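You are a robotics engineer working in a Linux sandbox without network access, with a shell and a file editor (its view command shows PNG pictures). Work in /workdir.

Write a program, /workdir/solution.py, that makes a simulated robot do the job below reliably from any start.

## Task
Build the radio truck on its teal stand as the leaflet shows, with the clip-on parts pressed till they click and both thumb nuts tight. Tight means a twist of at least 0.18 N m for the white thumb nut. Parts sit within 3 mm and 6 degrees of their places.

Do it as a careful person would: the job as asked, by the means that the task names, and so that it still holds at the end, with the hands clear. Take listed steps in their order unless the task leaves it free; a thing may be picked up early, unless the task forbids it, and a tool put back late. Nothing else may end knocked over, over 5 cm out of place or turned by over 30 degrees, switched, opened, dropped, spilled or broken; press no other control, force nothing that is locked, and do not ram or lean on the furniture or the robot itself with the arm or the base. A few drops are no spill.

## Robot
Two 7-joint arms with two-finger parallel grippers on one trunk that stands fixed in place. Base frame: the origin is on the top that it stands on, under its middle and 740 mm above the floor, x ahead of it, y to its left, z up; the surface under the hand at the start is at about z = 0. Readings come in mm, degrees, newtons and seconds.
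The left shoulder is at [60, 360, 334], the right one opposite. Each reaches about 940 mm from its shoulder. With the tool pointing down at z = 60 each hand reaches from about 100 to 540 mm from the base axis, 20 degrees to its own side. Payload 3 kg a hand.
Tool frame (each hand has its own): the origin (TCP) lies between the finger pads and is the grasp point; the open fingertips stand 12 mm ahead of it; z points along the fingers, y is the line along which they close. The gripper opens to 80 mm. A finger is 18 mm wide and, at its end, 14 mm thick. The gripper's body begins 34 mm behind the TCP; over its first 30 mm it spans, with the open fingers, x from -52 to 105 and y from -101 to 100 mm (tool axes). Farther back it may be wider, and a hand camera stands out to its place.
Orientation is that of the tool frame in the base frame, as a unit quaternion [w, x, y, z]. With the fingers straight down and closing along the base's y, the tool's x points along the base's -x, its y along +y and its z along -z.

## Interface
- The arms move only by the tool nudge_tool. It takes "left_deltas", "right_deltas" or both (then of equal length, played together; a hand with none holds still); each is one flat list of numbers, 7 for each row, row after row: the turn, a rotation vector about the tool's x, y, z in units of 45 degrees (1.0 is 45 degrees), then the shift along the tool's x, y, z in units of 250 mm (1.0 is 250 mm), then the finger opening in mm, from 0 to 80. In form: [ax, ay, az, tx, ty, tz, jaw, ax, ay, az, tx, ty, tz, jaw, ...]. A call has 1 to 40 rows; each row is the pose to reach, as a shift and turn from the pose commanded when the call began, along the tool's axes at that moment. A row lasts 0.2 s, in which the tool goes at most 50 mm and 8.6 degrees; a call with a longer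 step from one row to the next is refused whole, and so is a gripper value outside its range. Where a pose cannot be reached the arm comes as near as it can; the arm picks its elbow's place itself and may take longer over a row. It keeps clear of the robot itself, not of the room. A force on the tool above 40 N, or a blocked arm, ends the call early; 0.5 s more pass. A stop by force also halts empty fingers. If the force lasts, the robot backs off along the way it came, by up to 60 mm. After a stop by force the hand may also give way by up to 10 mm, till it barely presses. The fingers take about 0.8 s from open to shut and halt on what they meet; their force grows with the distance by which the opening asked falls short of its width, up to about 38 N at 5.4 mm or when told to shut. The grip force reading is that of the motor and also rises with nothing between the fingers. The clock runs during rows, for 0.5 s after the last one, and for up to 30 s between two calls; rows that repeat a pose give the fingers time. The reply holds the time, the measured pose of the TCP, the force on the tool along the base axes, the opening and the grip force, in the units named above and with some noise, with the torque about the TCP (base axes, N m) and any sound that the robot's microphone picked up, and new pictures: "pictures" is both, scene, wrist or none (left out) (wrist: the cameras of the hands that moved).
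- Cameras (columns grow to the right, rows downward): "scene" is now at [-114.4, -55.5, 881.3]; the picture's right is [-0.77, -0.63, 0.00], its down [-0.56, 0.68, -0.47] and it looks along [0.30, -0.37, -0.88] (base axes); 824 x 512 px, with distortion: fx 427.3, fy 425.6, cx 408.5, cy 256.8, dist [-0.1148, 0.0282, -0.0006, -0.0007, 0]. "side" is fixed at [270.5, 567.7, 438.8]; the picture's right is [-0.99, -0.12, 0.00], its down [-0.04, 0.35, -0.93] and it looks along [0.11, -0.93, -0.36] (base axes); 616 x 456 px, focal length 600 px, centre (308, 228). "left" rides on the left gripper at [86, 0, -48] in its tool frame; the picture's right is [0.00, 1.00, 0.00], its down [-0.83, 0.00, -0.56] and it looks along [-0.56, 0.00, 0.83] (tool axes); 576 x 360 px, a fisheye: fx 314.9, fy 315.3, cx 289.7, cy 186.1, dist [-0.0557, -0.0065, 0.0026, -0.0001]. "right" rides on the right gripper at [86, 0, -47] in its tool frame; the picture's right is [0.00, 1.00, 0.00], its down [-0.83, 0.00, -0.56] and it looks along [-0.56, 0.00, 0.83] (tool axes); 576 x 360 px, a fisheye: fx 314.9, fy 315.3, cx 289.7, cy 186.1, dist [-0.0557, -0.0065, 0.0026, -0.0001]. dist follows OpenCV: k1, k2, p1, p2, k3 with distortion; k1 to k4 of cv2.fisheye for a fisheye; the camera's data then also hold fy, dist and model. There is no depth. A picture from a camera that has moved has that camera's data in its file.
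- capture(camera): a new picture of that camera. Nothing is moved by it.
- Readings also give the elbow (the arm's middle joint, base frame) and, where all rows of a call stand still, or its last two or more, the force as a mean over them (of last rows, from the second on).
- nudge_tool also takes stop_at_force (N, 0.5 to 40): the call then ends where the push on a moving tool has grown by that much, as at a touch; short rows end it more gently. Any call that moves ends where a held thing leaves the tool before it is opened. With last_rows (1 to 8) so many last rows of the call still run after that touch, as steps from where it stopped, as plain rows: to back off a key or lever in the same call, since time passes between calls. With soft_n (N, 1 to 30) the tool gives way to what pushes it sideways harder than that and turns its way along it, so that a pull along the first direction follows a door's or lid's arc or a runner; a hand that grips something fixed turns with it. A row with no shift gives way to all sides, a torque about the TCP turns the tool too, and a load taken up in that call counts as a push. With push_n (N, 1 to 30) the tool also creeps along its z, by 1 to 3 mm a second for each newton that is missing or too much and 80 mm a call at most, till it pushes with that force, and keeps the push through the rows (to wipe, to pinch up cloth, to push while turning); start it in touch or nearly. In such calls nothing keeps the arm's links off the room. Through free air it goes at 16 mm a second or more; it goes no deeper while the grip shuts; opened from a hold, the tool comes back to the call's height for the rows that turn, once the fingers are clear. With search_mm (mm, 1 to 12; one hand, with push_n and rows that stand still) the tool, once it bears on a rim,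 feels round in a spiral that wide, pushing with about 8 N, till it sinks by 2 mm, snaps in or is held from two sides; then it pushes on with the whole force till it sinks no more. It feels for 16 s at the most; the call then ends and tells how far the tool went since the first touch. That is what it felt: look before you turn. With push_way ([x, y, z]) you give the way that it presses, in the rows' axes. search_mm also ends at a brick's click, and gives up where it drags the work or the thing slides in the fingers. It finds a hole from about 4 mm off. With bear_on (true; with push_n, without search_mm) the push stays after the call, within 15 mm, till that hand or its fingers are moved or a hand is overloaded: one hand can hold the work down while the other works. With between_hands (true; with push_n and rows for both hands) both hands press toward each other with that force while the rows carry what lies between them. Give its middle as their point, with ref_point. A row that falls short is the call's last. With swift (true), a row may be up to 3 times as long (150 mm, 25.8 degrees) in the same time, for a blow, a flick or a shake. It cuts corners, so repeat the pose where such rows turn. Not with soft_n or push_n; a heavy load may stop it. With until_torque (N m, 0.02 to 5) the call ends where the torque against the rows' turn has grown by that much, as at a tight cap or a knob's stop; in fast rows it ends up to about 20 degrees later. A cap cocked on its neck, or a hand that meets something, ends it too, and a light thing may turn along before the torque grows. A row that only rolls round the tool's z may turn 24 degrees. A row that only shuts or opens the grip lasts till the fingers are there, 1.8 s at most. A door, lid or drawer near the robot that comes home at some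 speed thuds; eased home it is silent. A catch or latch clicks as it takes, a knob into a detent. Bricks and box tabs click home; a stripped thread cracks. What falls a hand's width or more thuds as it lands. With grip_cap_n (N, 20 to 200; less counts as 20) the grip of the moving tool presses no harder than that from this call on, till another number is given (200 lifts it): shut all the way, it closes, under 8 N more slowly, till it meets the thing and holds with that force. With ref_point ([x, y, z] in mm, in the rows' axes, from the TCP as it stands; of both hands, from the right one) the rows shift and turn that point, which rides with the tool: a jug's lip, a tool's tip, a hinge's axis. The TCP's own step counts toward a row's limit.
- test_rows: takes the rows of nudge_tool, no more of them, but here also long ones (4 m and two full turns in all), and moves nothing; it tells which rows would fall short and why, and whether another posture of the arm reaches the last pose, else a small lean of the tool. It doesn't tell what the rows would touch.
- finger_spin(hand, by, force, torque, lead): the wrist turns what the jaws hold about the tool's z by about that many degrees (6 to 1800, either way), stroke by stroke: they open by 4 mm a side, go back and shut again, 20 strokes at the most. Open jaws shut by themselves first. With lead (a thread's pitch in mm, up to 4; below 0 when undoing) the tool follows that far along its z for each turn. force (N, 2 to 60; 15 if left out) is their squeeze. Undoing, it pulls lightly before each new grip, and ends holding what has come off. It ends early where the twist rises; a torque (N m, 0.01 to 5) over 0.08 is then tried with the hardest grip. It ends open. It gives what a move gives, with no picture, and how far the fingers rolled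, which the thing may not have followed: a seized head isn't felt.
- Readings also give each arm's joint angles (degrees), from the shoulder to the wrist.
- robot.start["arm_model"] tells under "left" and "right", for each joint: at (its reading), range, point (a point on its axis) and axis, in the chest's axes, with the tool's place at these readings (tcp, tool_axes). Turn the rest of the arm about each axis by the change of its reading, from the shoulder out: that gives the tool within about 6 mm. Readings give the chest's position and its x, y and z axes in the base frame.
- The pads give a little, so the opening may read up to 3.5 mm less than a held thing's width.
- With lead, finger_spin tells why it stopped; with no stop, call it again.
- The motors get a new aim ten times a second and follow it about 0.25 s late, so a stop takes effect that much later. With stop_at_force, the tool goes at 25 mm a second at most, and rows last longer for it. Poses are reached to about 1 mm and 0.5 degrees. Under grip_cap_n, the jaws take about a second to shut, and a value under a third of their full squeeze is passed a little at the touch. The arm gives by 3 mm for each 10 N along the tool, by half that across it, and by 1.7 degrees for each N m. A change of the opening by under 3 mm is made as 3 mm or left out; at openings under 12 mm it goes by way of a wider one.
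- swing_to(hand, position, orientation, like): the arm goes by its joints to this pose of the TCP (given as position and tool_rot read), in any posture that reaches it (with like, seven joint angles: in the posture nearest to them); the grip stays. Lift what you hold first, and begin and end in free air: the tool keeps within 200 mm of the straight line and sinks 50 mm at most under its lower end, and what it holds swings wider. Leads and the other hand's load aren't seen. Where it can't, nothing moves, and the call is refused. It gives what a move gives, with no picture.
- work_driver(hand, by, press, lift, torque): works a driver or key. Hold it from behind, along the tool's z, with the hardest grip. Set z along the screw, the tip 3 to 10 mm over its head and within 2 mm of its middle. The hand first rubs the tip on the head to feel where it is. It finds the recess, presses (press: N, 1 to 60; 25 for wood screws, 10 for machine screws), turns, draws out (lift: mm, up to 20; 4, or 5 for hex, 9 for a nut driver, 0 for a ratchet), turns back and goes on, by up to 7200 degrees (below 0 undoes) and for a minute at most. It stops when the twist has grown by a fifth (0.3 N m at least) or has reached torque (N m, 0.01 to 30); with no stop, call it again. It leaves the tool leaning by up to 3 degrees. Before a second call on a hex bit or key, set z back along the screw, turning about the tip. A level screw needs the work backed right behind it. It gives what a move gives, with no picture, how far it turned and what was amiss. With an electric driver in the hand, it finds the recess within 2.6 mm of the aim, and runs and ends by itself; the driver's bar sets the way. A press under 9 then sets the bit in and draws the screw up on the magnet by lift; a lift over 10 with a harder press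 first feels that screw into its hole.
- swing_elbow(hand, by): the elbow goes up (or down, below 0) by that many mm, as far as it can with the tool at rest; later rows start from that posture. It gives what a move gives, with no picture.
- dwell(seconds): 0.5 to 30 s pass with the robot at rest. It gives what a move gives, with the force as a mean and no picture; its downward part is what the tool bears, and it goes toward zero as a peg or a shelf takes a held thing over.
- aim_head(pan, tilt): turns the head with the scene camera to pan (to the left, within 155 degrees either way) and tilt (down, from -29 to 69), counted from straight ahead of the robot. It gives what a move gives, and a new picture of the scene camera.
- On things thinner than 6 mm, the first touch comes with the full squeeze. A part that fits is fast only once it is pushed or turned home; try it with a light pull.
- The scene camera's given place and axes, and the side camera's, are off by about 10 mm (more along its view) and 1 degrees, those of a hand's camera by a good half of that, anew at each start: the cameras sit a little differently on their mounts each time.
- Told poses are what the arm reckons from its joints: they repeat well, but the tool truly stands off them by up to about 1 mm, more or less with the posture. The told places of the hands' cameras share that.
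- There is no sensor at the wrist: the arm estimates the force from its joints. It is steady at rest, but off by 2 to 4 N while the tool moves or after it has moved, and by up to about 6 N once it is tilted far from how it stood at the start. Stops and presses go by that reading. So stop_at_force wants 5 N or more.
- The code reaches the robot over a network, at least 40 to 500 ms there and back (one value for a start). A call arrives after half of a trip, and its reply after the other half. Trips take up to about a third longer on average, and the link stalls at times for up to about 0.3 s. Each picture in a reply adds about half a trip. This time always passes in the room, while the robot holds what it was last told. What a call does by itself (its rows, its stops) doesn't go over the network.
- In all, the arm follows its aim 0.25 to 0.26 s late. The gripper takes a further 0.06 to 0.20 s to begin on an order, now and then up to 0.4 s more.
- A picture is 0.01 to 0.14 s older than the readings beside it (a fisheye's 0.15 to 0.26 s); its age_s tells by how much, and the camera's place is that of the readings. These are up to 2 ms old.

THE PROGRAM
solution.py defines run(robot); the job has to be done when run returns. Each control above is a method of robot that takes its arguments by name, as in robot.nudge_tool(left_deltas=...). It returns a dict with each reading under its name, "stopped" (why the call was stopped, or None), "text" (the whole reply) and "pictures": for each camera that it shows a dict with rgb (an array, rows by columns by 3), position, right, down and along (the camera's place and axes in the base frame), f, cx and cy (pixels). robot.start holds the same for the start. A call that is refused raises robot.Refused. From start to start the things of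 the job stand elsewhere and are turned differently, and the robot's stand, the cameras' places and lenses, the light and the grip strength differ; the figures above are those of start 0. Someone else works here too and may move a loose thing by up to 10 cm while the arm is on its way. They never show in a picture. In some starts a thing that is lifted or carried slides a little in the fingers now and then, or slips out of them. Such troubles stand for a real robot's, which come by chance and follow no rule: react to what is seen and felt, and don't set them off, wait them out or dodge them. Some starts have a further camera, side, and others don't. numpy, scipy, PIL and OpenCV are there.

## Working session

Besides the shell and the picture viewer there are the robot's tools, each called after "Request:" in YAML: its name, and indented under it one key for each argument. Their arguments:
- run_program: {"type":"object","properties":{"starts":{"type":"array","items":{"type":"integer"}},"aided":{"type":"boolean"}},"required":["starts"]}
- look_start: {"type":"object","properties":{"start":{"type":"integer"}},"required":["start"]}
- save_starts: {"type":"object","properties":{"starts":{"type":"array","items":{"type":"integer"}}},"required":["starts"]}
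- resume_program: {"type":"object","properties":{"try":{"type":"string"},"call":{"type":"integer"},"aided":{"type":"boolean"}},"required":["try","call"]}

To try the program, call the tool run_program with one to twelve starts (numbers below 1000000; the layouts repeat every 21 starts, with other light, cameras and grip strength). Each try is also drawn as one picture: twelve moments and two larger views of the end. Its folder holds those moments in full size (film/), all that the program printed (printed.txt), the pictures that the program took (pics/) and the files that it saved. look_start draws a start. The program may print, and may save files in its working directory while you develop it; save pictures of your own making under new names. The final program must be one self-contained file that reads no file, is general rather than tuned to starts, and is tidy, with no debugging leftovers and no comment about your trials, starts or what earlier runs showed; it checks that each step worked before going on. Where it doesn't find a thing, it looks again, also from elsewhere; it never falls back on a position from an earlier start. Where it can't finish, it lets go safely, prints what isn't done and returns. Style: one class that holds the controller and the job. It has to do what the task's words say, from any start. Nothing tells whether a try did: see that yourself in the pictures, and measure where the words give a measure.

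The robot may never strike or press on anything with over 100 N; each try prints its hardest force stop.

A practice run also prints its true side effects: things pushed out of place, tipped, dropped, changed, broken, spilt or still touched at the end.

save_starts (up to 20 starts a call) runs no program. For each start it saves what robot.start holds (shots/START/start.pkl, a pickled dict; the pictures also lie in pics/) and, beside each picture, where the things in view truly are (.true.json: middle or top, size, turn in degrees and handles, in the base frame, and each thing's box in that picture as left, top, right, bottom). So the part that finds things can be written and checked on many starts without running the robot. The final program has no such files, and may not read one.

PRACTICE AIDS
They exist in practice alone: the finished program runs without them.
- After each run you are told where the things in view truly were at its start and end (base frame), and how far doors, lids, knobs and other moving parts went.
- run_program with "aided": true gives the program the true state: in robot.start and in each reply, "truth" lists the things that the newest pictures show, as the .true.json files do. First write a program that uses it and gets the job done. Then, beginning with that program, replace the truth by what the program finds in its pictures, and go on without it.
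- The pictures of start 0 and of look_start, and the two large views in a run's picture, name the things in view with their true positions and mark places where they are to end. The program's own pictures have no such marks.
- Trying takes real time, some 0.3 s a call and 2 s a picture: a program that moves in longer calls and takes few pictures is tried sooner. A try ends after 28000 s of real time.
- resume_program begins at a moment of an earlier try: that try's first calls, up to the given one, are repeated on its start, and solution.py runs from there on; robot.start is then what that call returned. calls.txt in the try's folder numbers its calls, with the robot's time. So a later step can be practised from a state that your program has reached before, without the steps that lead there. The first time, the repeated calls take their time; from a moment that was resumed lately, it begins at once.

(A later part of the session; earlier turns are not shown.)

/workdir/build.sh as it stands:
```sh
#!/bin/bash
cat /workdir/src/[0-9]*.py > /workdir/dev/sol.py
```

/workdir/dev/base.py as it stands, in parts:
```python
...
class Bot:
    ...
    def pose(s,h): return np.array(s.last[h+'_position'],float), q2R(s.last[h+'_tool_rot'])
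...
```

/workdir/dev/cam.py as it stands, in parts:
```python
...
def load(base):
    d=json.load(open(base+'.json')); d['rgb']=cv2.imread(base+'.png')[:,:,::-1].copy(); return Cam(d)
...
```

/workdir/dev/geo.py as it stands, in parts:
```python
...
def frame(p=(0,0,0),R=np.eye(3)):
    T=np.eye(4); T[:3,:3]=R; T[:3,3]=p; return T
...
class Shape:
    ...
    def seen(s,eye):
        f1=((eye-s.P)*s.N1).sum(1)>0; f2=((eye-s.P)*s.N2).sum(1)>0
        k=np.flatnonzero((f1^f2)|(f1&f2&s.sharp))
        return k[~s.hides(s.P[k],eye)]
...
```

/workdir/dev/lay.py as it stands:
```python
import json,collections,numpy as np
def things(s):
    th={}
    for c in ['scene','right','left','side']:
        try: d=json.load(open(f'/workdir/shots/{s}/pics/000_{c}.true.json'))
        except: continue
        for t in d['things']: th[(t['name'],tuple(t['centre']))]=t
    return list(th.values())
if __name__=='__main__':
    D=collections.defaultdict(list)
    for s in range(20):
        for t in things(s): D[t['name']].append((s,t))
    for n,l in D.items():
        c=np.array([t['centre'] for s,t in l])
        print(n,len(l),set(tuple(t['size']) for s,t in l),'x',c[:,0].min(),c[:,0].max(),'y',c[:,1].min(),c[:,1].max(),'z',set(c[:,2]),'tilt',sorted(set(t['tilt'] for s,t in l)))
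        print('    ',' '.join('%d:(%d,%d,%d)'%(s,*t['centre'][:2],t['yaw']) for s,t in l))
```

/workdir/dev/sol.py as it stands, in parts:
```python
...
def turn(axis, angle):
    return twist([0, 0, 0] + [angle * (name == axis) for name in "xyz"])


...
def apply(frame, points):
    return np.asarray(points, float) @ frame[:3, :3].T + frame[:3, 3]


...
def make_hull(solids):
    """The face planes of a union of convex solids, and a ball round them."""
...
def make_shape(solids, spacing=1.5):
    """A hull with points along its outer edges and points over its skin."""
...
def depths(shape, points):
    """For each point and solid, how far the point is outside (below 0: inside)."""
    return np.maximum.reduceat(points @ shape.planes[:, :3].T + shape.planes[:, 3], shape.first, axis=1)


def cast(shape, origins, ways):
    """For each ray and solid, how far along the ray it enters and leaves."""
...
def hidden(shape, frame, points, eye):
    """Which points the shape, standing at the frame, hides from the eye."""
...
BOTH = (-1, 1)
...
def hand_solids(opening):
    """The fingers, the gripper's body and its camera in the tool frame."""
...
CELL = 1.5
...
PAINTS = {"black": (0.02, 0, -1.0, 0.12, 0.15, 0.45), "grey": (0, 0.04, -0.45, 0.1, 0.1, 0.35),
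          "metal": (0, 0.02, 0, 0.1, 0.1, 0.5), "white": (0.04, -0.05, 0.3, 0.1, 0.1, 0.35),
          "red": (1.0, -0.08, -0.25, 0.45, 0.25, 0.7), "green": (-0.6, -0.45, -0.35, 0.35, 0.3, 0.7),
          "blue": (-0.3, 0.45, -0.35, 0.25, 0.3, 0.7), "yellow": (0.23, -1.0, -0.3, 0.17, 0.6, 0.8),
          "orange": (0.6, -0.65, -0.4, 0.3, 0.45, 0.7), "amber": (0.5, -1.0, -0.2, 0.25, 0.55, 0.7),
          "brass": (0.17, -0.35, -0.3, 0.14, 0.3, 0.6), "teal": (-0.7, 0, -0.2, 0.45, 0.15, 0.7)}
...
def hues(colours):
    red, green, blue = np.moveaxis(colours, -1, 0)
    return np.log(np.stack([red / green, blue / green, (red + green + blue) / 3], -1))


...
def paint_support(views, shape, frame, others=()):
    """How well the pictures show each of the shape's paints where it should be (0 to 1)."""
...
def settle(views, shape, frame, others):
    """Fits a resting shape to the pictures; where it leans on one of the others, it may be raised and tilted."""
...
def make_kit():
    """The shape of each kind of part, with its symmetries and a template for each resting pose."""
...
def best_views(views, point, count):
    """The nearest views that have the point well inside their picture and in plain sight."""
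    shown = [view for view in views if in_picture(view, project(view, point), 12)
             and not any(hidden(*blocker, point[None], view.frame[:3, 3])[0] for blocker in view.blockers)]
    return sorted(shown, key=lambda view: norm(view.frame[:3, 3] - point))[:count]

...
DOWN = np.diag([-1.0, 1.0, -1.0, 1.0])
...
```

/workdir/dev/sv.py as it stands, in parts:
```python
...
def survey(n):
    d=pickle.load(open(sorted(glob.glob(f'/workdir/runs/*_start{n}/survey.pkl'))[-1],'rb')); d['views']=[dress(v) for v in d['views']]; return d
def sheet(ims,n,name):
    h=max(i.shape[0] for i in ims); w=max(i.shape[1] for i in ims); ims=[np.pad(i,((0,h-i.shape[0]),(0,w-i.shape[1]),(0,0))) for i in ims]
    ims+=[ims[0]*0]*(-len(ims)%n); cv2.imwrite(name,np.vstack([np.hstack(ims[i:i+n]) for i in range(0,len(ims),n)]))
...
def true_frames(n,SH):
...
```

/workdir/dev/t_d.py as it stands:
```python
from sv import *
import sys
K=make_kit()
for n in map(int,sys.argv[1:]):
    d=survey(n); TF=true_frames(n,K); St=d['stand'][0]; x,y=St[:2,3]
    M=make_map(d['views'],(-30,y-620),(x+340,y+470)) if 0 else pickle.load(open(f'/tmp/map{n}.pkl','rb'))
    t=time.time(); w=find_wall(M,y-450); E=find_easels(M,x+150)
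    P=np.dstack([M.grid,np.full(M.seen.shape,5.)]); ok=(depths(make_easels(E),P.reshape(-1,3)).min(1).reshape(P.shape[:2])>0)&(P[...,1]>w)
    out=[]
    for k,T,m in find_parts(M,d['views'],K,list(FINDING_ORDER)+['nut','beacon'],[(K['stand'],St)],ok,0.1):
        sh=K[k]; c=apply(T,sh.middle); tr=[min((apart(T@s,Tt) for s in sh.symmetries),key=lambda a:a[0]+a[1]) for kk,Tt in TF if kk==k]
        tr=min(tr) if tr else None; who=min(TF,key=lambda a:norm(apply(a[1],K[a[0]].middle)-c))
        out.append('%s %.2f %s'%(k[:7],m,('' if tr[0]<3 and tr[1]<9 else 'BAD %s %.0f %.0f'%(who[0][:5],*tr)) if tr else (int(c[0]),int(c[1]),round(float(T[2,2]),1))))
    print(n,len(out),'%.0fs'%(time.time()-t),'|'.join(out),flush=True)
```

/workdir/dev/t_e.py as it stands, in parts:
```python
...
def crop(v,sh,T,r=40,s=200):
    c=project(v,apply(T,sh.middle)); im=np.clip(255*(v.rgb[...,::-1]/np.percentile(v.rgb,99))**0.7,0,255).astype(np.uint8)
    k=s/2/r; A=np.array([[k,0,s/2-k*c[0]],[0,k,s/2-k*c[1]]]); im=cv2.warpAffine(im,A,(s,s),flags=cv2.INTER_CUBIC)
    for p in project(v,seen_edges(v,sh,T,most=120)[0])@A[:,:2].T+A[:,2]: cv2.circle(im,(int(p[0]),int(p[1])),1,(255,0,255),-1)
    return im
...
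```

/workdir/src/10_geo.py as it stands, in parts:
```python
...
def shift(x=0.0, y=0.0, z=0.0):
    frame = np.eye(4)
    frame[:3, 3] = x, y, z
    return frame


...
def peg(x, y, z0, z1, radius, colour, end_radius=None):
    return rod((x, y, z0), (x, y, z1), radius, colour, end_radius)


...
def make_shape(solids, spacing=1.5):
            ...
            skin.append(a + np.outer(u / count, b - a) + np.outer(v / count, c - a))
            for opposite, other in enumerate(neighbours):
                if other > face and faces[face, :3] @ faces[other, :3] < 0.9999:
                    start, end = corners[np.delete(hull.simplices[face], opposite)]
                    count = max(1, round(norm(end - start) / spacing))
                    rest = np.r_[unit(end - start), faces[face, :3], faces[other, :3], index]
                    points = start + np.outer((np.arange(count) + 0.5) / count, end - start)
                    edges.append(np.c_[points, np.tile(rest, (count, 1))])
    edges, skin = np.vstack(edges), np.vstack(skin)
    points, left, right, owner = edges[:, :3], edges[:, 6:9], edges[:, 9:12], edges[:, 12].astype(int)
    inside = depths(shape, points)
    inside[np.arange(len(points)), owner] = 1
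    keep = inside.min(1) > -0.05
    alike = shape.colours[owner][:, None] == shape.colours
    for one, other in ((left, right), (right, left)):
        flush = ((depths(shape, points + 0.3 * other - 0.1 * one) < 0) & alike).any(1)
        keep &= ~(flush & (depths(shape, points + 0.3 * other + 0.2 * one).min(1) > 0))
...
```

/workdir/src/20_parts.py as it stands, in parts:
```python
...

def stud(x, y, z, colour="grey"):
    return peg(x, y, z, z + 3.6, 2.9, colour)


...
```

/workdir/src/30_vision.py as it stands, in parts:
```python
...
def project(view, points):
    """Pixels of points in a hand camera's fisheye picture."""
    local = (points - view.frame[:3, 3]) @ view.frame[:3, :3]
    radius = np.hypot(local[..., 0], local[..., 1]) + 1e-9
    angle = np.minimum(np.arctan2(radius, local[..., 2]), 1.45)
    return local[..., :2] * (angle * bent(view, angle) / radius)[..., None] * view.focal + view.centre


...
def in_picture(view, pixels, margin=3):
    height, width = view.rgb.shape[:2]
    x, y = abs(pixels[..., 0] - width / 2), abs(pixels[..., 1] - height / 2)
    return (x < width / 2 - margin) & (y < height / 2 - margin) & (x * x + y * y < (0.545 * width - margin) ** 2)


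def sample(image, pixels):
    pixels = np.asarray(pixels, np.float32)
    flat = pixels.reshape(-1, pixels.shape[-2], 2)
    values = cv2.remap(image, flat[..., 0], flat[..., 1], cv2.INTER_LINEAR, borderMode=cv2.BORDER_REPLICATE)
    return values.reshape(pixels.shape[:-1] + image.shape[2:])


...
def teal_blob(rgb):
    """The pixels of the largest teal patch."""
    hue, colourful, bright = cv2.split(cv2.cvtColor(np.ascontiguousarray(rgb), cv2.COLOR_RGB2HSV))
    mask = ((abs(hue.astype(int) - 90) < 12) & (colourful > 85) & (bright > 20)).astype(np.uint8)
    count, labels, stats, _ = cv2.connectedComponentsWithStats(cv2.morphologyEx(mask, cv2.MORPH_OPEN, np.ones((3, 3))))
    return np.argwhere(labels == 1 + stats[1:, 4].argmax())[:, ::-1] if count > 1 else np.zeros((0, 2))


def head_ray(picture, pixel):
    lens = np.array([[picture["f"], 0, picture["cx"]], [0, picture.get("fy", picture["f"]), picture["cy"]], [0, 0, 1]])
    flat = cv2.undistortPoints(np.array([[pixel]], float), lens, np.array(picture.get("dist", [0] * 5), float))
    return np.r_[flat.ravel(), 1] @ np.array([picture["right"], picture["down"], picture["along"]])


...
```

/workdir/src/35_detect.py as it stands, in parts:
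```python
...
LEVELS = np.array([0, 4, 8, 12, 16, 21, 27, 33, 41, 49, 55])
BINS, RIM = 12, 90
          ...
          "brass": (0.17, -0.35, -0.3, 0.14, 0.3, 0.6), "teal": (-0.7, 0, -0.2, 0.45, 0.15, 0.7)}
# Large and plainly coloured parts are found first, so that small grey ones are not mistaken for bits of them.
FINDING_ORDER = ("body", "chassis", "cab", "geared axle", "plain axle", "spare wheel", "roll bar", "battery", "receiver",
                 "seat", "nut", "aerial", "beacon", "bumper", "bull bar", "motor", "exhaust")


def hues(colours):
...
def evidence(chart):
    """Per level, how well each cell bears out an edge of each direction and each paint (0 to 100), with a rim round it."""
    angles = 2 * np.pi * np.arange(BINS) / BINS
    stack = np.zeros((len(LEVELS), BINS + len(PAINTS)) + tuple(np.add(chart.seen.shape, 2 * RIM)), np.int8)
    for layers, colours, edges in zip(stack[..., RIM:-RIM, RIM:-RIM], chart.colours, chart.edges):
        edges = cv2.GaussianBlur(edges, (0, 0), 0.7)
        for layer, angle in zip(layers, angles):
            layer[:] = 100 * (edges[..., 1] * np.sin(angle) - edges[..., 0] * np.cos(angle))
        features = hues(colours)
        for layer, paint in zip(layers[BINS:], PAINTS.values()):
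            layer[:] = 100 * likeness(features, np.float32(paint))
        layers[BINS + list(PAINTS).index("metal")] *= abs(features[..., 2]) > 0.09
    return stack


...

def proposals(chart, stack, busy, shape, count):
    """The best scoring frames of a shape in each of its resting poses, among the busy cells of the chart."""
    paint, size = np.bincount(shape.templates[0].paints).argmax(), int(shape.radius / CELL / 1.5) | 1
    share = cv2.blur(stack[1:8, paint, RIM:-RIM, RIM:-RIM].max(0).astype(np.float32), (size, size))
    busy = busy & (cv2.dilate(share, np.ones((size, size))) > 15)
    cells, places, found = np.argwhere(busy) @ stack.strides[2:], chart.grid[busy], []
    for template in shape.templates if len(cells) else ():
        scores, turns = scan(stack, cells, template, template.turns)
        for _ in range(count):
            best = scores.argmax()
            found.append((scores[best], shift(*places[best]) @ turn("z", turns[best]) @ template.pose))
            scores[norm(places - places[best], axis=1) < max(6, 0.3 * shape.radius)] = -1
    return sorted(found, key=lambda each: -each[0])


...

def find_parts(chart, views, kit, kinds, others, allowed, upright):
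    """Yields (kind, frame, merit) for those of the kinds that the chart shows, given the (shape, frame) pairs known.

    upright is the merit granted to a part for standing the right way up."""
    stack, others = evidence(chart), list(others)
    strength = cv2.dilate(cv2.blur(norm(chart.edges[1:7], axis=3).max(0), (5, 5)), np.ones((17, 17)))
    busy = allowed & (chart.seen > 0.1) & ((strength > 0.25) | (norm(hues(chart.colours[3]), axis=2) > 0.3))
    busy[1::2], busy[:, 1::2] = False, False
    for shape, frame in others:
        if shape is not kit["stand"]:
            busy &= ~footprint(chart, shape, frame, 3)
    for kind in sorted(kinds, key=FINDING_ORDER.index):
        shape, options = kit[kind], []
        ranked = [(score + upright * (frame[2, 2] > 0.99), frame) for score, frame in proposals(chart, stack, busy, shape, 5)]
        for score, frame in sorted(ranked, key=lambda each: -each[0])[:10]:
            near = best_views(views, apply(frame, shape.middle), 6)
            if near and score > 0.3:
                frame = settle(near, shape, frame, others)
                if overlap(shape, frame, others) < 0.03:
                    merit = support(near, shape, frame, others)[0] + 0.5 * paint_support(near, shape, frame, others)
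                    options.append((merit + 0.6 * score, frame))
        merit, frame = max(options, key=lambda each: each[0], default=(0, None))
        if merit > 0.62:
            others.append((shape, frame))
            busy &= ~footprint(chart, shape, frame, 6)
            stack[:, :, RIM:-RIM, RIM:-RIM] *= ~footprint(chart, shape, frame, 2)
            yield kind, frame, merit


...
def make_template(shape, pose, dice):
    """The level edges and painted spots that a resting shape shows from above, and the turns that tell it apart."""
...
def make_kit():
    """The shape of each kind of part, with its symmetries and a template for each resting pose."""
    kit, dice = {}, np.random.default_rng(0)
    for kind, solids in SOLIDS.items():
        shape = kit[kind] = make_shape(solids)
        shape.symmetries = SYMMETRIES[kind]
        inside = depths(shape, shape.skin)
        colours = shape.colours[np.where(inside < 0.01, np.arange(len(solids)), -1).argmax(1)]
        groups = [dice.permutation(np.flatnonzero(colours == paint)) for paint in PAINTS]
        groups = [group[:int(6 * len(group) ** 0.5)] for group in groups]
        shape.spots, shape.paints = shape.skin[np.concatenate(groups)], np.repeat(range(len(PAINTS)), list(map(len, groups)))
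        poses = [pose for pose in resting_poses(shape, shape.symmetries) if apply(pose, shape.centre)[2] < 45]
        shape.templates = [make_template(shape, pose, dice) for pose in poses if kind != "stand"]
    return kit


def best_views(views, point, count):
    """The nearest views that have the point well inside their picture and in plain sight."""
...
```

View /workdir/start0/pics/000_scene.png

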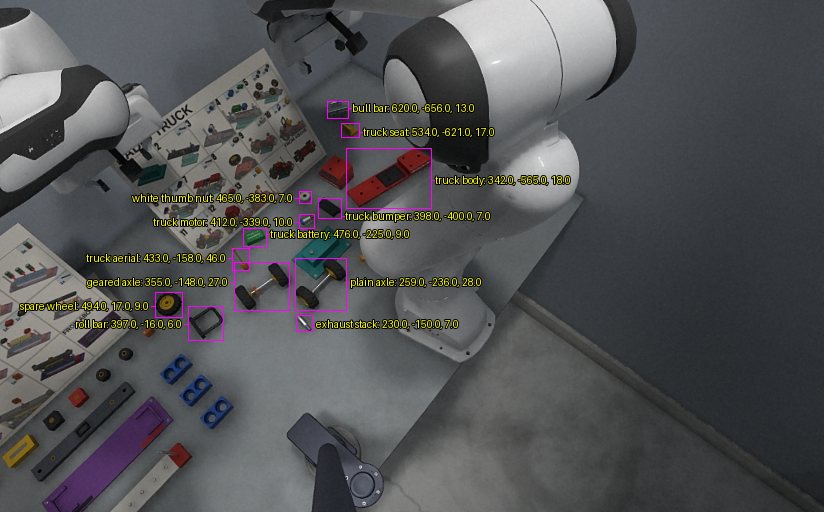

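```bash
cd /workdir/dev; cat > t_p.py <<'E'
from sv import *
from t_e import crop
K=make_kit(); ims=[]
for n,k in ((5,'body'),(0,'body'),(3,'body'),(0,'chassis'),(3,'chassis')):
    d=survey(n); TF=true_frames(n,K); sh=K[k]; Tt=dict(TF)[k]; c=apply(Tt,sh.middle)
    vs=best_views(d['views'],c,6); T=settle(vs,sh,Tt,[])
    spots=apply(T,sh.spots); out={}
    for v in vs:
        shown=np.flatnonzero(in_picture(v,project(v,spots))); shown=shown[~hidden(sh,T,spots[shown],v.frame[:3,3])]
        f=hues((sample(v.smooth,project(v,spots[shown]))+2)/v.grey)
        for p,ff in zip(sh.paints[shown],f): out.setdefault(list(PAINTS)[p],[]).append(ff)
    print(n,k,{p:(len(f),np.median(f,0)) for p,f in out.items()},paint_support(vs,sh,T))
    ims+=[crop(v,sh,T,110,330) for v in vs[:1]]
sheet(ims,5,'../m1.png')
E
python3 t_p.py
```

```text
5 body {'grey': (238, array([ 0.55, -0.02, -1.06], dtype=float32)), 'red': (925, array([ 0.95, -0.07, -0.58], dtype=float32)), 'black': (5, array([ 0.8 , -0.06, -0.78], dtype=float32))} 0.31459311829192965
0 body {'grey': (251, array([ 0.61, -0.02, -0.92], dtype=float32)), 'red': (938, array([ 1.07, -0.07, -0.4 ], dtype=float32))} 0.48099187844293745
3 body {'grey': (240, array([ 0.56, -0.01, -0.67], dtype=float32)), 'red': (943, array([ 1.05, -0.06, -0.24], dtype=float32))} 0.47343217412469085
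0 chassis {'grey': (1237, array([-0.  ,  0.05, -0.6 ], dtype=float32)), 'metal': (372, array([-0.01,  0.04, -0.63], dtype=float32))} 0.7375571489037378
3 chassis {'grey': (1167, array([-0.01,  0.06, -0.77], dtype=float32)), 'metal': (295, array([ 0.  ,  0.03, -0.58], dtype=float32))} 0.6664597800351137
```

View /workdir/m1.png

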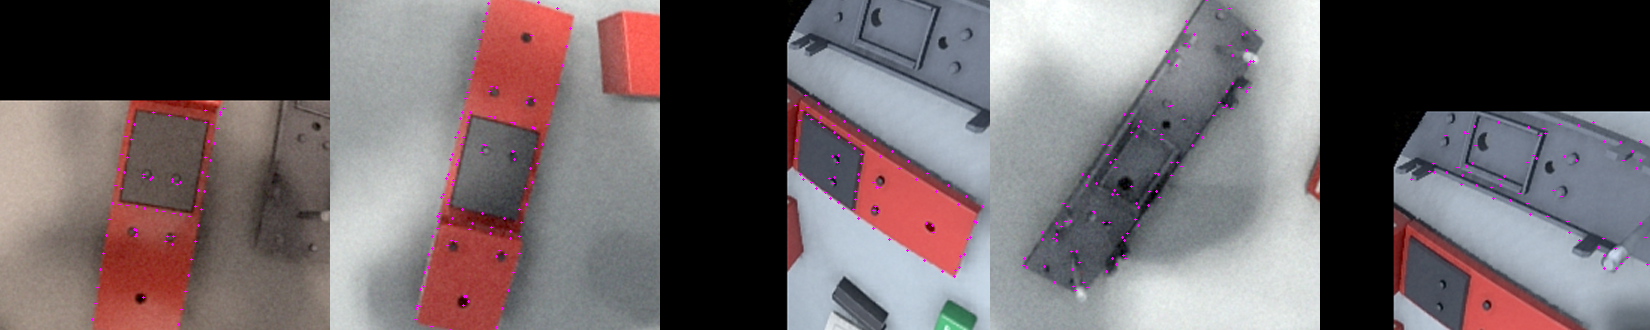

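```bash
cd /workdir; python3 - <<'E'
import re
p='src/10_geo.py'; s=open(p).read()
s=s.replace("edges, skin = np.vstack(edges), np.vstack(skin)","edges, skin = np.vstack(edges), np.vstack(skin[::-1])")
open(p,'w').write(s)
p='src/20_parts.py'; s=open(p).read()
s=s.replace('''def stud(x, y, z, colour="grey"):
    return peg(x, y, z, z + 3.6, 2.9, colour)''','''def stud(x, y, z):
    return peg(x, y, z, z + 3.6, 2.9, "stud")''')
open(p,'w').write(s)
E
./build.sh; cd dev; cat > t_x.py <<'E'
from sv import *
from t_e import crop
K=make_kit(); ims=[]; im2=[]; im3=[]
for n in (0,2,3,4,5,6,7,13,16):
    d=survey(n); M=pickle.load(open(f'/tmp/map{n}.pkl','rb')); TF=true_frames(n,K); sh=K['exhaust']; Tt=dict(TF)['exhaust']; c=apply(Tt,sh.middle)
    i,j=((c[:2]-M.low)/CELL).round().astype(int)
    a=np.pad(M.colours[2],((30,30),(30,30),(0,0)))[i+6:i+54,j+6:j+54]
    ims.append(cv2.resize(np.clip(a[...,::-1]*140,0,255).astype(np.uint8),(180,180),interpolation=cv2.INTER_CUBIC))
    vs=best_views(d['views'],c,6)
    im2.append(crop(vs[0],sh,shift(z=0)@Tt,32,180)); im3.append(crop(vs[2],sh,Tt,32,180))
sheet(ims+im2+im3,9,'../m1.png')
E
sed -i 's/most=120/most=1/' t_e.py; python3 t_x.py; sed -i 's/most=1)/most=120)/' t_e.py
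```

```text
(no output)
```

View /workdir/m1.png

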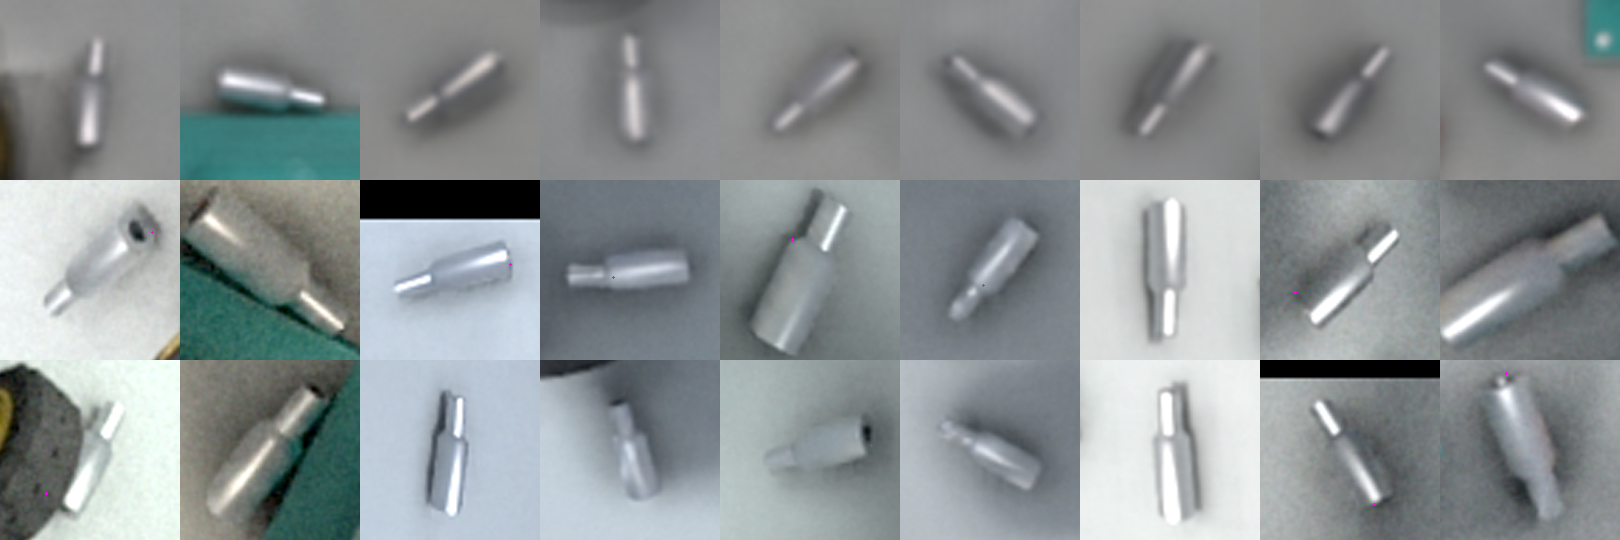

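```bash
cd /workdir; cat > dev/t_lay2.py <<'E'
from sv import *
import pickle
rows=[]
for n in range(20):
    st=pickle.load(open(f'/workdir/shots/{n}/start.pkl','rb')); p=st['pictures']['scene']; b=teal_blob(p['rgb']); w=head_ray(p,b.mean(0)); e=np.array(p['position']); c=e+w*(15-e[2])/w[2]
    th=things(n); P=np.array([t['centre'][:2] for t in th])
    print(n,c[:2].round(),len(th),'dy',(P[:,1]-c[1]).min().round(),(P[:,1]-c[1]).max().round(),'x',P[:,0].min(),P[:,0].max(),' '.join('%s:%d'%(t['name'][-7:],t['tilt']) for t in th if t['tilt'] not in(0,) and not(t['name'] in('exhaust stack','bull bar') and t['tilt']==90) and not (t['name']=='roll bar' and t['tilt']==97)))
E
cd dev; python3 t_lay2.py
```

```text
0 [ 348. -297.] 16 dy -359.0 314.0 x 148.0 620.0 in axle:24
1 [340. -14.] 16 dy -344.0 316.0 x 124.0 469.0 
2 [330.   9.] 16 dy -352.0 269.0 x 126.0 526.0 in axle:74
3 [303.   3.] 16 dy -443.0 278.0 x 87.0 510.0 
4 [ 336. -307.] 16 dy -367.0 310.0 x 115.0 461.0 oll bar:89
5 [ 308. -180.] 16 dy -389.0 255.0 x 114.0 486.0 
6 [ 275. -239.] 16 dy -416.0 293.0 x 15.0 433.0 
7 [347.   5.] 16 dy -374.0 274.0 x 78.0 580.0 
8 [326.   2.] 16 dy -409.0 286.0 x 39.0 519.0 
9 [329.  -7.] 16 dy -316.0 321.0 x 23.0 594.0 
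10 [324.  -4.] 16 dy -355.0 314.0 x 16.0 500.0 
11 [319.   3.] 16 dy -480.0 297.0 x 121.0 582.0 
12 [332.  14.] 16 dy -327.0 320.0 x 82.0 497.0 
13 [322. -90.] 16 dy -358.0 258.0 x 64.0 614.0 
14 [325. -51.] 16 dy -382.0 299.0 x 119.0 496.0 
15 [305. -50.] 16 dy -344.0 299.0 x 58.0 506.0 
16 [ 300. -207.] 16 dy -314.0 294.0 x 94.0 469.0 
17 [296. -11.] 16 dy -313.0 293.0 x 104.0 478.0 
18 [298.   4.] 16 dy -348.0 290.0 x 140.0 474.0 
19 [323. -16.] 16 dy -372.0 279.0 x 101.0 550.0 
```

```bash
cd /workdir; python3 - <<'E'
p='src/35_detect.py'; s=open(p).read()
s=s.replace('''    stack = np.zeros((len(LEVELS), BINS + len(PAINTS)) + tuple(np.add(chart.seen.shape, 2 * RIM)), np.int8)''',
'''    stack = np.zeros((len(LEVELS), GLINT + 1) + tuple(np.add(chart.seen.shape, 2 * RIM)), np.int8)''')
s=s.replace('''        layers[BINS + list(PAINTS).index("metal")] *= abs(features[..., 2]) > 0.09
''','''        ridge = features[..., 2] - cv2.GaussianBlur(features[..., 2], (0, 0), 4)
        layers[GLINT] = np.clip(ridge * 8, -1, 1.2) * layers[BINS + list(PAINTS).index("metal")]
        layers[BINS + list(PAINTS).index("metal")] *= abs(features[..., 2]) > 0.09
''')
s=s.replace('''# Large and plainly''','''GLINT = BINS + len(PAINTS)
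# Large and plainly''')
s=s.replace('''def proposals(chart, stack, busy, shape, count):
    """The best scoring frames of a shape in each of its resting poses, among the busy cells of the chart."""
    paint, size = np.bincount(shape.templates[0].paints).argmax(), int(shape.radius / CELL / 1.5) | 1''','''def proposals(chart, stack, busy, shape, templates, count):
    """The best scoring frames of a shape by each of the templates, among the busy cells of the chart."""
    paint, size = BINS + np.bincount(shape.paints).argmax(), int(shape.radius / CELL / 1.5) | 1''')
s=s.replace("for template in shape.templates if len(cells) else ():","for template in templates if len(cells) else ():")
s=s.replace("< max(6, 0.3 * shape.radius)] = -1","< 7] = -1")
s=s.replace('''def find_parts(chart, views, kit, kinds, others, allowed, upright):
    """Yields (kind, frame, merit) for those of the kinds that the chart shows, given the (shape, frame) pairs known.

    upright is the merit granted to a part for standing the right way up."""''','''def find_parts(chart, views, kit, kinds, others, allowed, tumbled):
    """Yields (kind, frame, merit) for those of the kinds that the chart shows, given the (shape, frame) pairs known.

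    Unless they may have tumbled, parts that stand firmly are only sought the right way up."""''')
s=s.replace('''        ranked = [(score + upright * (frame[2, 2] > 0.99), frame) for score, frame in proposals(chart, stack, busy, shape, 5)]
        for score, frame in sorted(ranked, key=lambda each: -each[0])[:10]:''','''        templates = [each for each in shape.templates
                     if tumbled or each.pose[2, 2] > (-0.5 if kind in UNSTEADY else 0.99)]
        for score, frame in proposals(chart, stack, busy, shape, templates, 6)[:10]:''')
s=s.replace('''"seat", "nut", "aerial", "beacon", "bumper", "bull bar", "motor", "exhaust")
''','''"seat", "nut", "aerial", "beacon", "bumper", "bull bar", "motor", "exhaust")
UNSTEADY = ("roll bar", "bull bar", "exhaust")
''')
s=s.replace('''        shape.templates = [make_template(shape, pose, dice) for pose in poses if kind != "stand"]
''','''        shape.templates = [make_template(shape, pose, dice) for pose in poses if kind != "stand"]
    for template in kit["exhaust"].templates:
        template.spots = apply(template.pose, np.linspace((0, 0, 3), (0, 0, 40), 20))
        template.paints = np.full(20, GLINT)
''')
open(p,'w').write(s)
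p='dev/t_d.py'; s=open(p).read()
s=s.replace("&(P[...,1]>w)","&(P[...,1]>w)&(P[...,1]<y+350)").replace("ok,0.1)","ok,False)")
open(p,'w').write(s)
E
./build.sh; cd dev; (python3 t_d.py 0 2 3 4 5 > /tmp/a.txt 2>&1 &  python3 t_d.py 6 7 13 16 > /tmp/b.txt 2>&1; wait); cat /tmp/a.txt /tmp/b.txt
```

```text
0 19 36s body 1.53 |chassis 1.09 |cab 1.41 (451, -483, 1.0)|geared  1.12 |plain a 1.15 |spare w 1.42 |roll ba 1.27 |battery 1.32 |receive 1.30 |seat 1.23 |nut 1.49 |nut 1.48 |aerial 1.05 |beacon 1.32 (189, -447, 1.0)|beacon 1.15 (238, -347, 1.0)|bumper 1.15 |bull ba 1.17 |motor 0.93 |exhaust 0.95 BAD exhau 4 7
2 19 32s body 1.41 |chassis 1.16 |cab 1.09 (325, -140, 1.0)|geared  1.23 |plain a 1.17 |spare w 1.39 |roll ba 1.48 |battery 1.35 |receive 1.15 |seat 1.23 |nut 1.48 |nut 1.37 |aerial 1.11 |beacon 1.36 (401, 29, 1.0)|beacon 1.18 (120, 184, 1.0)|bumper 1.12 |bull ba 1.30 |motor 0.88 |exhaust 0.93 BAD exhau 30 90
3 19 31s body 1.47 |chassis 1.04 |cab 1.17 (445, -335, 1.0)|geared  1.24 |plain a 1.31 |spare w 1.64 |roll ba 1.45 |battery 1.46 |receive 1.38 |seat 1.41 |nut 1.73 |nut 1.62 |aerial 1.37 |beacon 1.39 (219, 88, 1.0)|beacon 1.36 (243, -7, 1.0)|bumper 0.96 |bull ba 1.19 |motor 0.90 |exhaust 1.03 
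4 19 31s body 1.48 |chassis 1.02 |cab 1.23 (454, -481, 1.0)|geared  1.22 |plain a 1.28 |spare w 1.46 |roll ba 1.12 BAD roll  59 179|battery 1.22 |receive 1.28 |seat 1.34 |nut 1.65 |nut 1.45 |aerial 1.24 |beacon 1.30 (414, -262, 1.0)|beacon 1.21 (393, -212, 1.0)|bumper 0.98 |bull ba 1.11 |motor 1.08 |exhaust 1.04 
5 19 28s body 1.40 |chassis 1.11 BAD chass 3 1|cab 1.22 (448, -584, 1.0)|geared  0.95 |plain a 0.95 |spare w 1.39 |roll ba 1.26 |battery 1.29 |receive 1.20 |seat 1.15 |nut 1.34 |nut 1.12 |aerial 1.02 |beacon 1.27 (419, -57, 1.0)|beacon 1.11 (481, -218, 1.0)|bumper 1.07 |bull ba 1.15 |motor 0.86 |exhaust 0.99 
6 19 36s body 1.46 |chassis 1.20 |cab 1.10 (508, -579, 1.0)|geared  1.19 |plain a 1.33 |spare w 1.65 |roll ba 1.42 |battery 1.39 |receive 1.30 |seat 1.20 |nut 1.53 |nut 1.34 |aerial 1.27 |beacon 1.40 (179, -205, 1.0)|beacon 1.15 (219, -386, 1.0)|bumper 1.34 |bull ba 1.06 |motor 0.63 |exhaust 1.10 
7 19 31s body 1.52 |chassis 0.97 BAD chass 5 179|cab 1.18 (597, -390, 1.0)|geared  1.16 |plain a 1.20 |spare w 1.61 |roll ba 1.60 |battery 1.33 |receive 1.36 |seat 1.36 |nut 1.63 |nut 1.57 |aerial 1.12 |beacon 1.40 (407, -52, 1.0)|beacon 1.18 (23, -207, 1.0)|bumper 0.83 |bull ba 1.19 |motor 0.89 |exhaust 1.01 
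13 19 30s body 1.18 |chassis 0.95 |cab 1.06 (320, -241, 1.0)|geared  1.03 |plain a 1.11 |spare w 1.48 |roll ba 1.44 |battery 1.07 |receive 1.24 |seat 1.31 |nut 1.59 |nut 1.37 |aerial 1.15 |beacon 1.37 (232, -106, 1.0)|beacon 1.35 (399, -299, 1.0)|bumper 1.17 |bull ba 1.17 |motor 0.92 |exhaust 0.98 
16 19 32s body 1.52 |chassis 0.82 BAD chass 17 179|cab 1.35 (454, -663, 1.0)|geared  1.13 |plain a 1.21 |spare w 1.46 |roll ba 1.47 |battery 1.35 |receive 1.25 |seat 1.21 |nut 1.54 |nut 1.53 |aerial 1.11 |beacon 1.42 (212, -69, 1.0)|beacon 1.26 (428, -231, 1.0)|bumper 1.11 |bull ba 1.15 |motor 0.80 |exhaust 1.05 
```

```bash
cd /workdir
cat > src/45_grip.py <<'E'


# ---------------------------------------------------------------- ways to hold a part, and room for the hand

# Where the pads may pinch a part: the point between them, the heading of their line, its length and a cost.
PINCHES = {
    "chassis": [((x, 0, 7), 0, 51.8, 0.1 + abs(x) / 120) for x in (0, -20, 20, -42, 42)],
    "motor": [((3, 3.4, 13), 0, 32.4, 0.2), ((0, 1, 13), 90, 16.8, 0)],
    "battery": [((x, 0, 11), 0, 26.2, abs(x) / 40) for x in (0, -10, 10)] + [((0, 0, 11), 90, 45.2, 0.2)],
    "receiver": [((0, 0, 10), 0, 31.6, 0), ((0, 0, 10), 90, 21.6, 0.1)],
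    "geared axle": [((0, s * 43.05, 12), 0, 22.5, 0) for s in BOTH],
    "plain axle": [((0, 43.05, 12), 0, 22.5, 0)],
    "bumper": [((-4, 0, 7), 0, 57.6, 0.3), ((-10, 0, 7), 0, 57.6, 0.2), ((4, 0, 7), 0, 52, 0)]
              + [((-4.2, y, 7), 90, 24.3, 0.4) for y in (-17, 0, 17)],
    "bull bar": [((10, 0, 7), 0, 57.2, 0.2), ((-4, 0, 5), 0, 51.8, 0), ((12.8, 0, 22), 0, 39.2, 0.8)]
                + [((4.4, y, 5), 90, 24.8, 0.5) for y in (-17, 0, 17)],
    "body": [((x, 0, 10), 0, 55.4, abs(x - 10) / 120) for x in (10, -10, 30, -30)] + [((55, 0, 24), 0, 55.4, 0.4)],
    "spare wheel": [((0, 0, 10), 0, 53.6, 0)],
    "nut": [((0, 0, 8), 0, 25.8, 0)],
    "roll bar": [((0, 0, z), 0, 50.6, cost) for z, cost in ((30, 0), (38, 0.1), (46, 0.3))] + [((0, 0, 5), 0, 53.6, 0.5)],
    "seat": [((0, 0, 8), 0, 33.8, 0), ((-8, 0, 18), 0, 33.4, 0.6), ((0, 0, 7), 90, 25.8, 0.8)],
    "exhaust": [((0, 0, z), 0, 14, cost) for z, cost in ((17, 0), (23, 0.1), (10, 0.2))],
    "aerial": [((0, 0, 86), 0, 5.8, 0.2), ((0, 0, 11), 0, 13.8, 0)],
    "cab": [((x, 0, z), 0, 53.6, cost) for x in (0, -8) for z, cost in ((28, 0), (36, 0.1))] + [((0, 0, 17), 90, 69.4, 0.8)],
    "beacon": [((0, 0, 8), 0, 14.6, 0)],
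}
# The gap on each side of the part, the margin round the fingers, and what so little room costs.
TAKING = ((8, 5, 0), (6, 3, 0.15), (4, 2, 0.5), (3, 1, 1.2))
LEAVING = ((4, 3, 0), (2.5, 2, 0.2), (2, 0, 1.0))


def thinned(solids, spacing):
    shape = make_shape(solids, spacing)
    return np.vstack([shape.edges, shape.skin[np.unique((shape.skin / spacing).round(), axis=0, return_index=True)[1]]])


FINGER = thinned(hand_solids(0)[2:4], 3.5)
PALM = thinned(hand_solids(0)[4:6] + hand_solids(0)[7:], 9)


def make_holds(shape, pinches):
    """The tool frames, in the part's frame, at which the hand can hold it, with their widths, costs and bearings."""
    holds = []
    for point, heading, width, cost in pinches:
        hand = make_hull(hand_solids(width + 2))
        hand.planes[hand.first[4]:, 3] -= 2
        for flip, lean in np.ndindex(2, 45):
            angle = (lean * 8 + 180) % 360 - 180
            for side, depth in [(side, depth) for side in (0, -4.5, 4.5) for depth in (4, 7, 9.5)]:
                frame = shift(*point) @ turn("z", heading + 180 * flip) @ DOWN @ turn("y", angle) @ shift(side, 0, -depth)
                holds.append((frame, width, cost + abs(side) / 25 + (depth - 4) ** 2 / 70, heading * 90 + flip * 45 + lean, hand))
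    frames, widths, costs, bearings, hands = zip(*holds)
    return Record(frames=np.array(frames), widths=np.array(widths), costs=np.array(costs), bearings=np.array(bearings),
                  hands=hands, shape=shape)


def hold_fits(holds, index):
    """Whether the shut hand touches the part with its pads alone."""
    return depths(holds.hands[index], apply(inv(holds.frames[index]), holds.shape.skin)).min() > 0


def make_relief(things, fixtures, frames):
    """The height of the (shape, frame) things and of the fixtures at each mm of the table under a hand at these frames."""
    low = frames[:, :2, 3].min(0) - 190
    size = ((frames[:, :2, 3].max(0) + 190 - low) // 4 + 1).astype(int)
    origins = np.c_[low + 2 + 4 * np.mgrid[:size[0], :size[1]].reshape(2, -1).T, np.full(size.prod(), 400)]
    enter, leave = cast(fixtures, origins, np.array([[0, 0, -1.0]]))
    heights = np.where((enter < leave) & (leave > 0), 400 - enter, 0).max(1).reshape(size)
    heights = np.kron(heights, np.ones((4, 4))).astype(np.float32)
    for shape, frame in things:
        points = apply(frame, np.vstack([shape.skin, shape.edges]))
        cells = (points[:, :2] - low).astype(int)
        inside = ((cells >= 0) & (cells < heights.shape)).all(1)
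        np.maximum.at(heights, tuple(cells[inside].T), points[inside, 2])
    return Record(low=low, widened={0: cv2.morphologyEx(heights, cv2.MORPH_CLOSE, np.ones((4, 4)))})


def headroom(relief, frames, points, margin):
    """For each frame, how high its lowest points stay over all that lies within the margin of them."""
    if margin not in relief.widened:
        kernel = cv2.getStructuringElement(cv2.MORPH_ELLIPSE, (2 * margin + 1,) * 2)
        relief.widened[margin] = cv2.dilate(relief.widened[0], kernel)
    points = points @ frames[:, :3, :3].transpose(0, 2, 1) + frames[:, None, :3, 3]
    cells = (points[..., :2] - relief.low).astype(int)
    return (points[..., 2] - relief.widened[margin][cells[..., 0], cells[..., 1]]).min(1)


def room_costs(relief, frames, widths, levels):
    """For a hand let down from above to each frame: what its room costs (inf if it has none), and the gap to open by."""
    costs, gaps = np.full(len(frames), np.inf), np.zeros(len(frames))
    tilts = np.degrees(np.arccos(np.clip(-frames[:, 2, 2], -1, 1)))
    chosen = np.flatnonzero((tilts < 75) & (abs(frames[:, 2, 1]) < 0.45) & (frames[:, 2, 3] > 12))
    for batch in np.array_split(chosen, len(chosen) // 500 + 1):
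        batch = batch[headroom(relief, frames[batch], PALM, 7) > 3]
        for gap, margin, cost in levels:
            gaps[batch] = np.minimum(gap, 39.8 - widths[batch] / 2)
            finger = FINGER + (widths[batch] / 2 + gaps[batch])[:, None, None] * [0, 1, 0]
            room = headroom(relief, frames[batch], np.hstack([finger, finger * [1, -1, 1]]), margin)
            costs[batch[room > 0.9]] = cost + np.maximum(0, 2.5 - room[room > 0.9]) / 6
            batch = batch[room <= 0.9]
        batch = chosen
    tight = np.flatnonzero(np.isfinite(costs))
    for batch in np.array_split(tight, len(tight) // 500 + 1):
        costs[batch] += np.clip(10 - headroom(relief, frames[batch], PALM, 14), 0, 7) / 14
    return costs + (tilts / 60) ** 2, gaps
E
python3 - <<'E'
p='/workdir/src/45_grip.py'; s=open(p).read()
s=s.replace("        batch = chosen\n","")
open(p,'w').write(s)
E
./build.sh; cd dev; python3 - <<'E'
import time; t=time.time()
from sol import *
print(time.time()-t,len(FINGER),len(PALM)); t=time.time()
K=make_kit(); print(time.time()-t); t=time.time()
for k in PINCHES:
    h=make_holds(K[k],PINCHES[k]); 
print(time.time()-t, {k:len(K[k].skin) for k in K})
E
```

```text
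1.3747851848602295 506 1365
2.119166612625122
1.3246886730194092 {'stand': 5103, 'chassis': 6164, 'motor': 492, 'battery': 698, 'receiver': 413, 'geared axle': 3811, 'plain axle': 3726, 'bumper': 846, 'bull bar': 960, 'body': 6216, 'spare wheel': 1492, 'nut': 336, 'roll bar': 972, 'seat': 808, 'exhaust': 411, 'aerial': 377, 'cab': 3078, 'beacon': 179}
```

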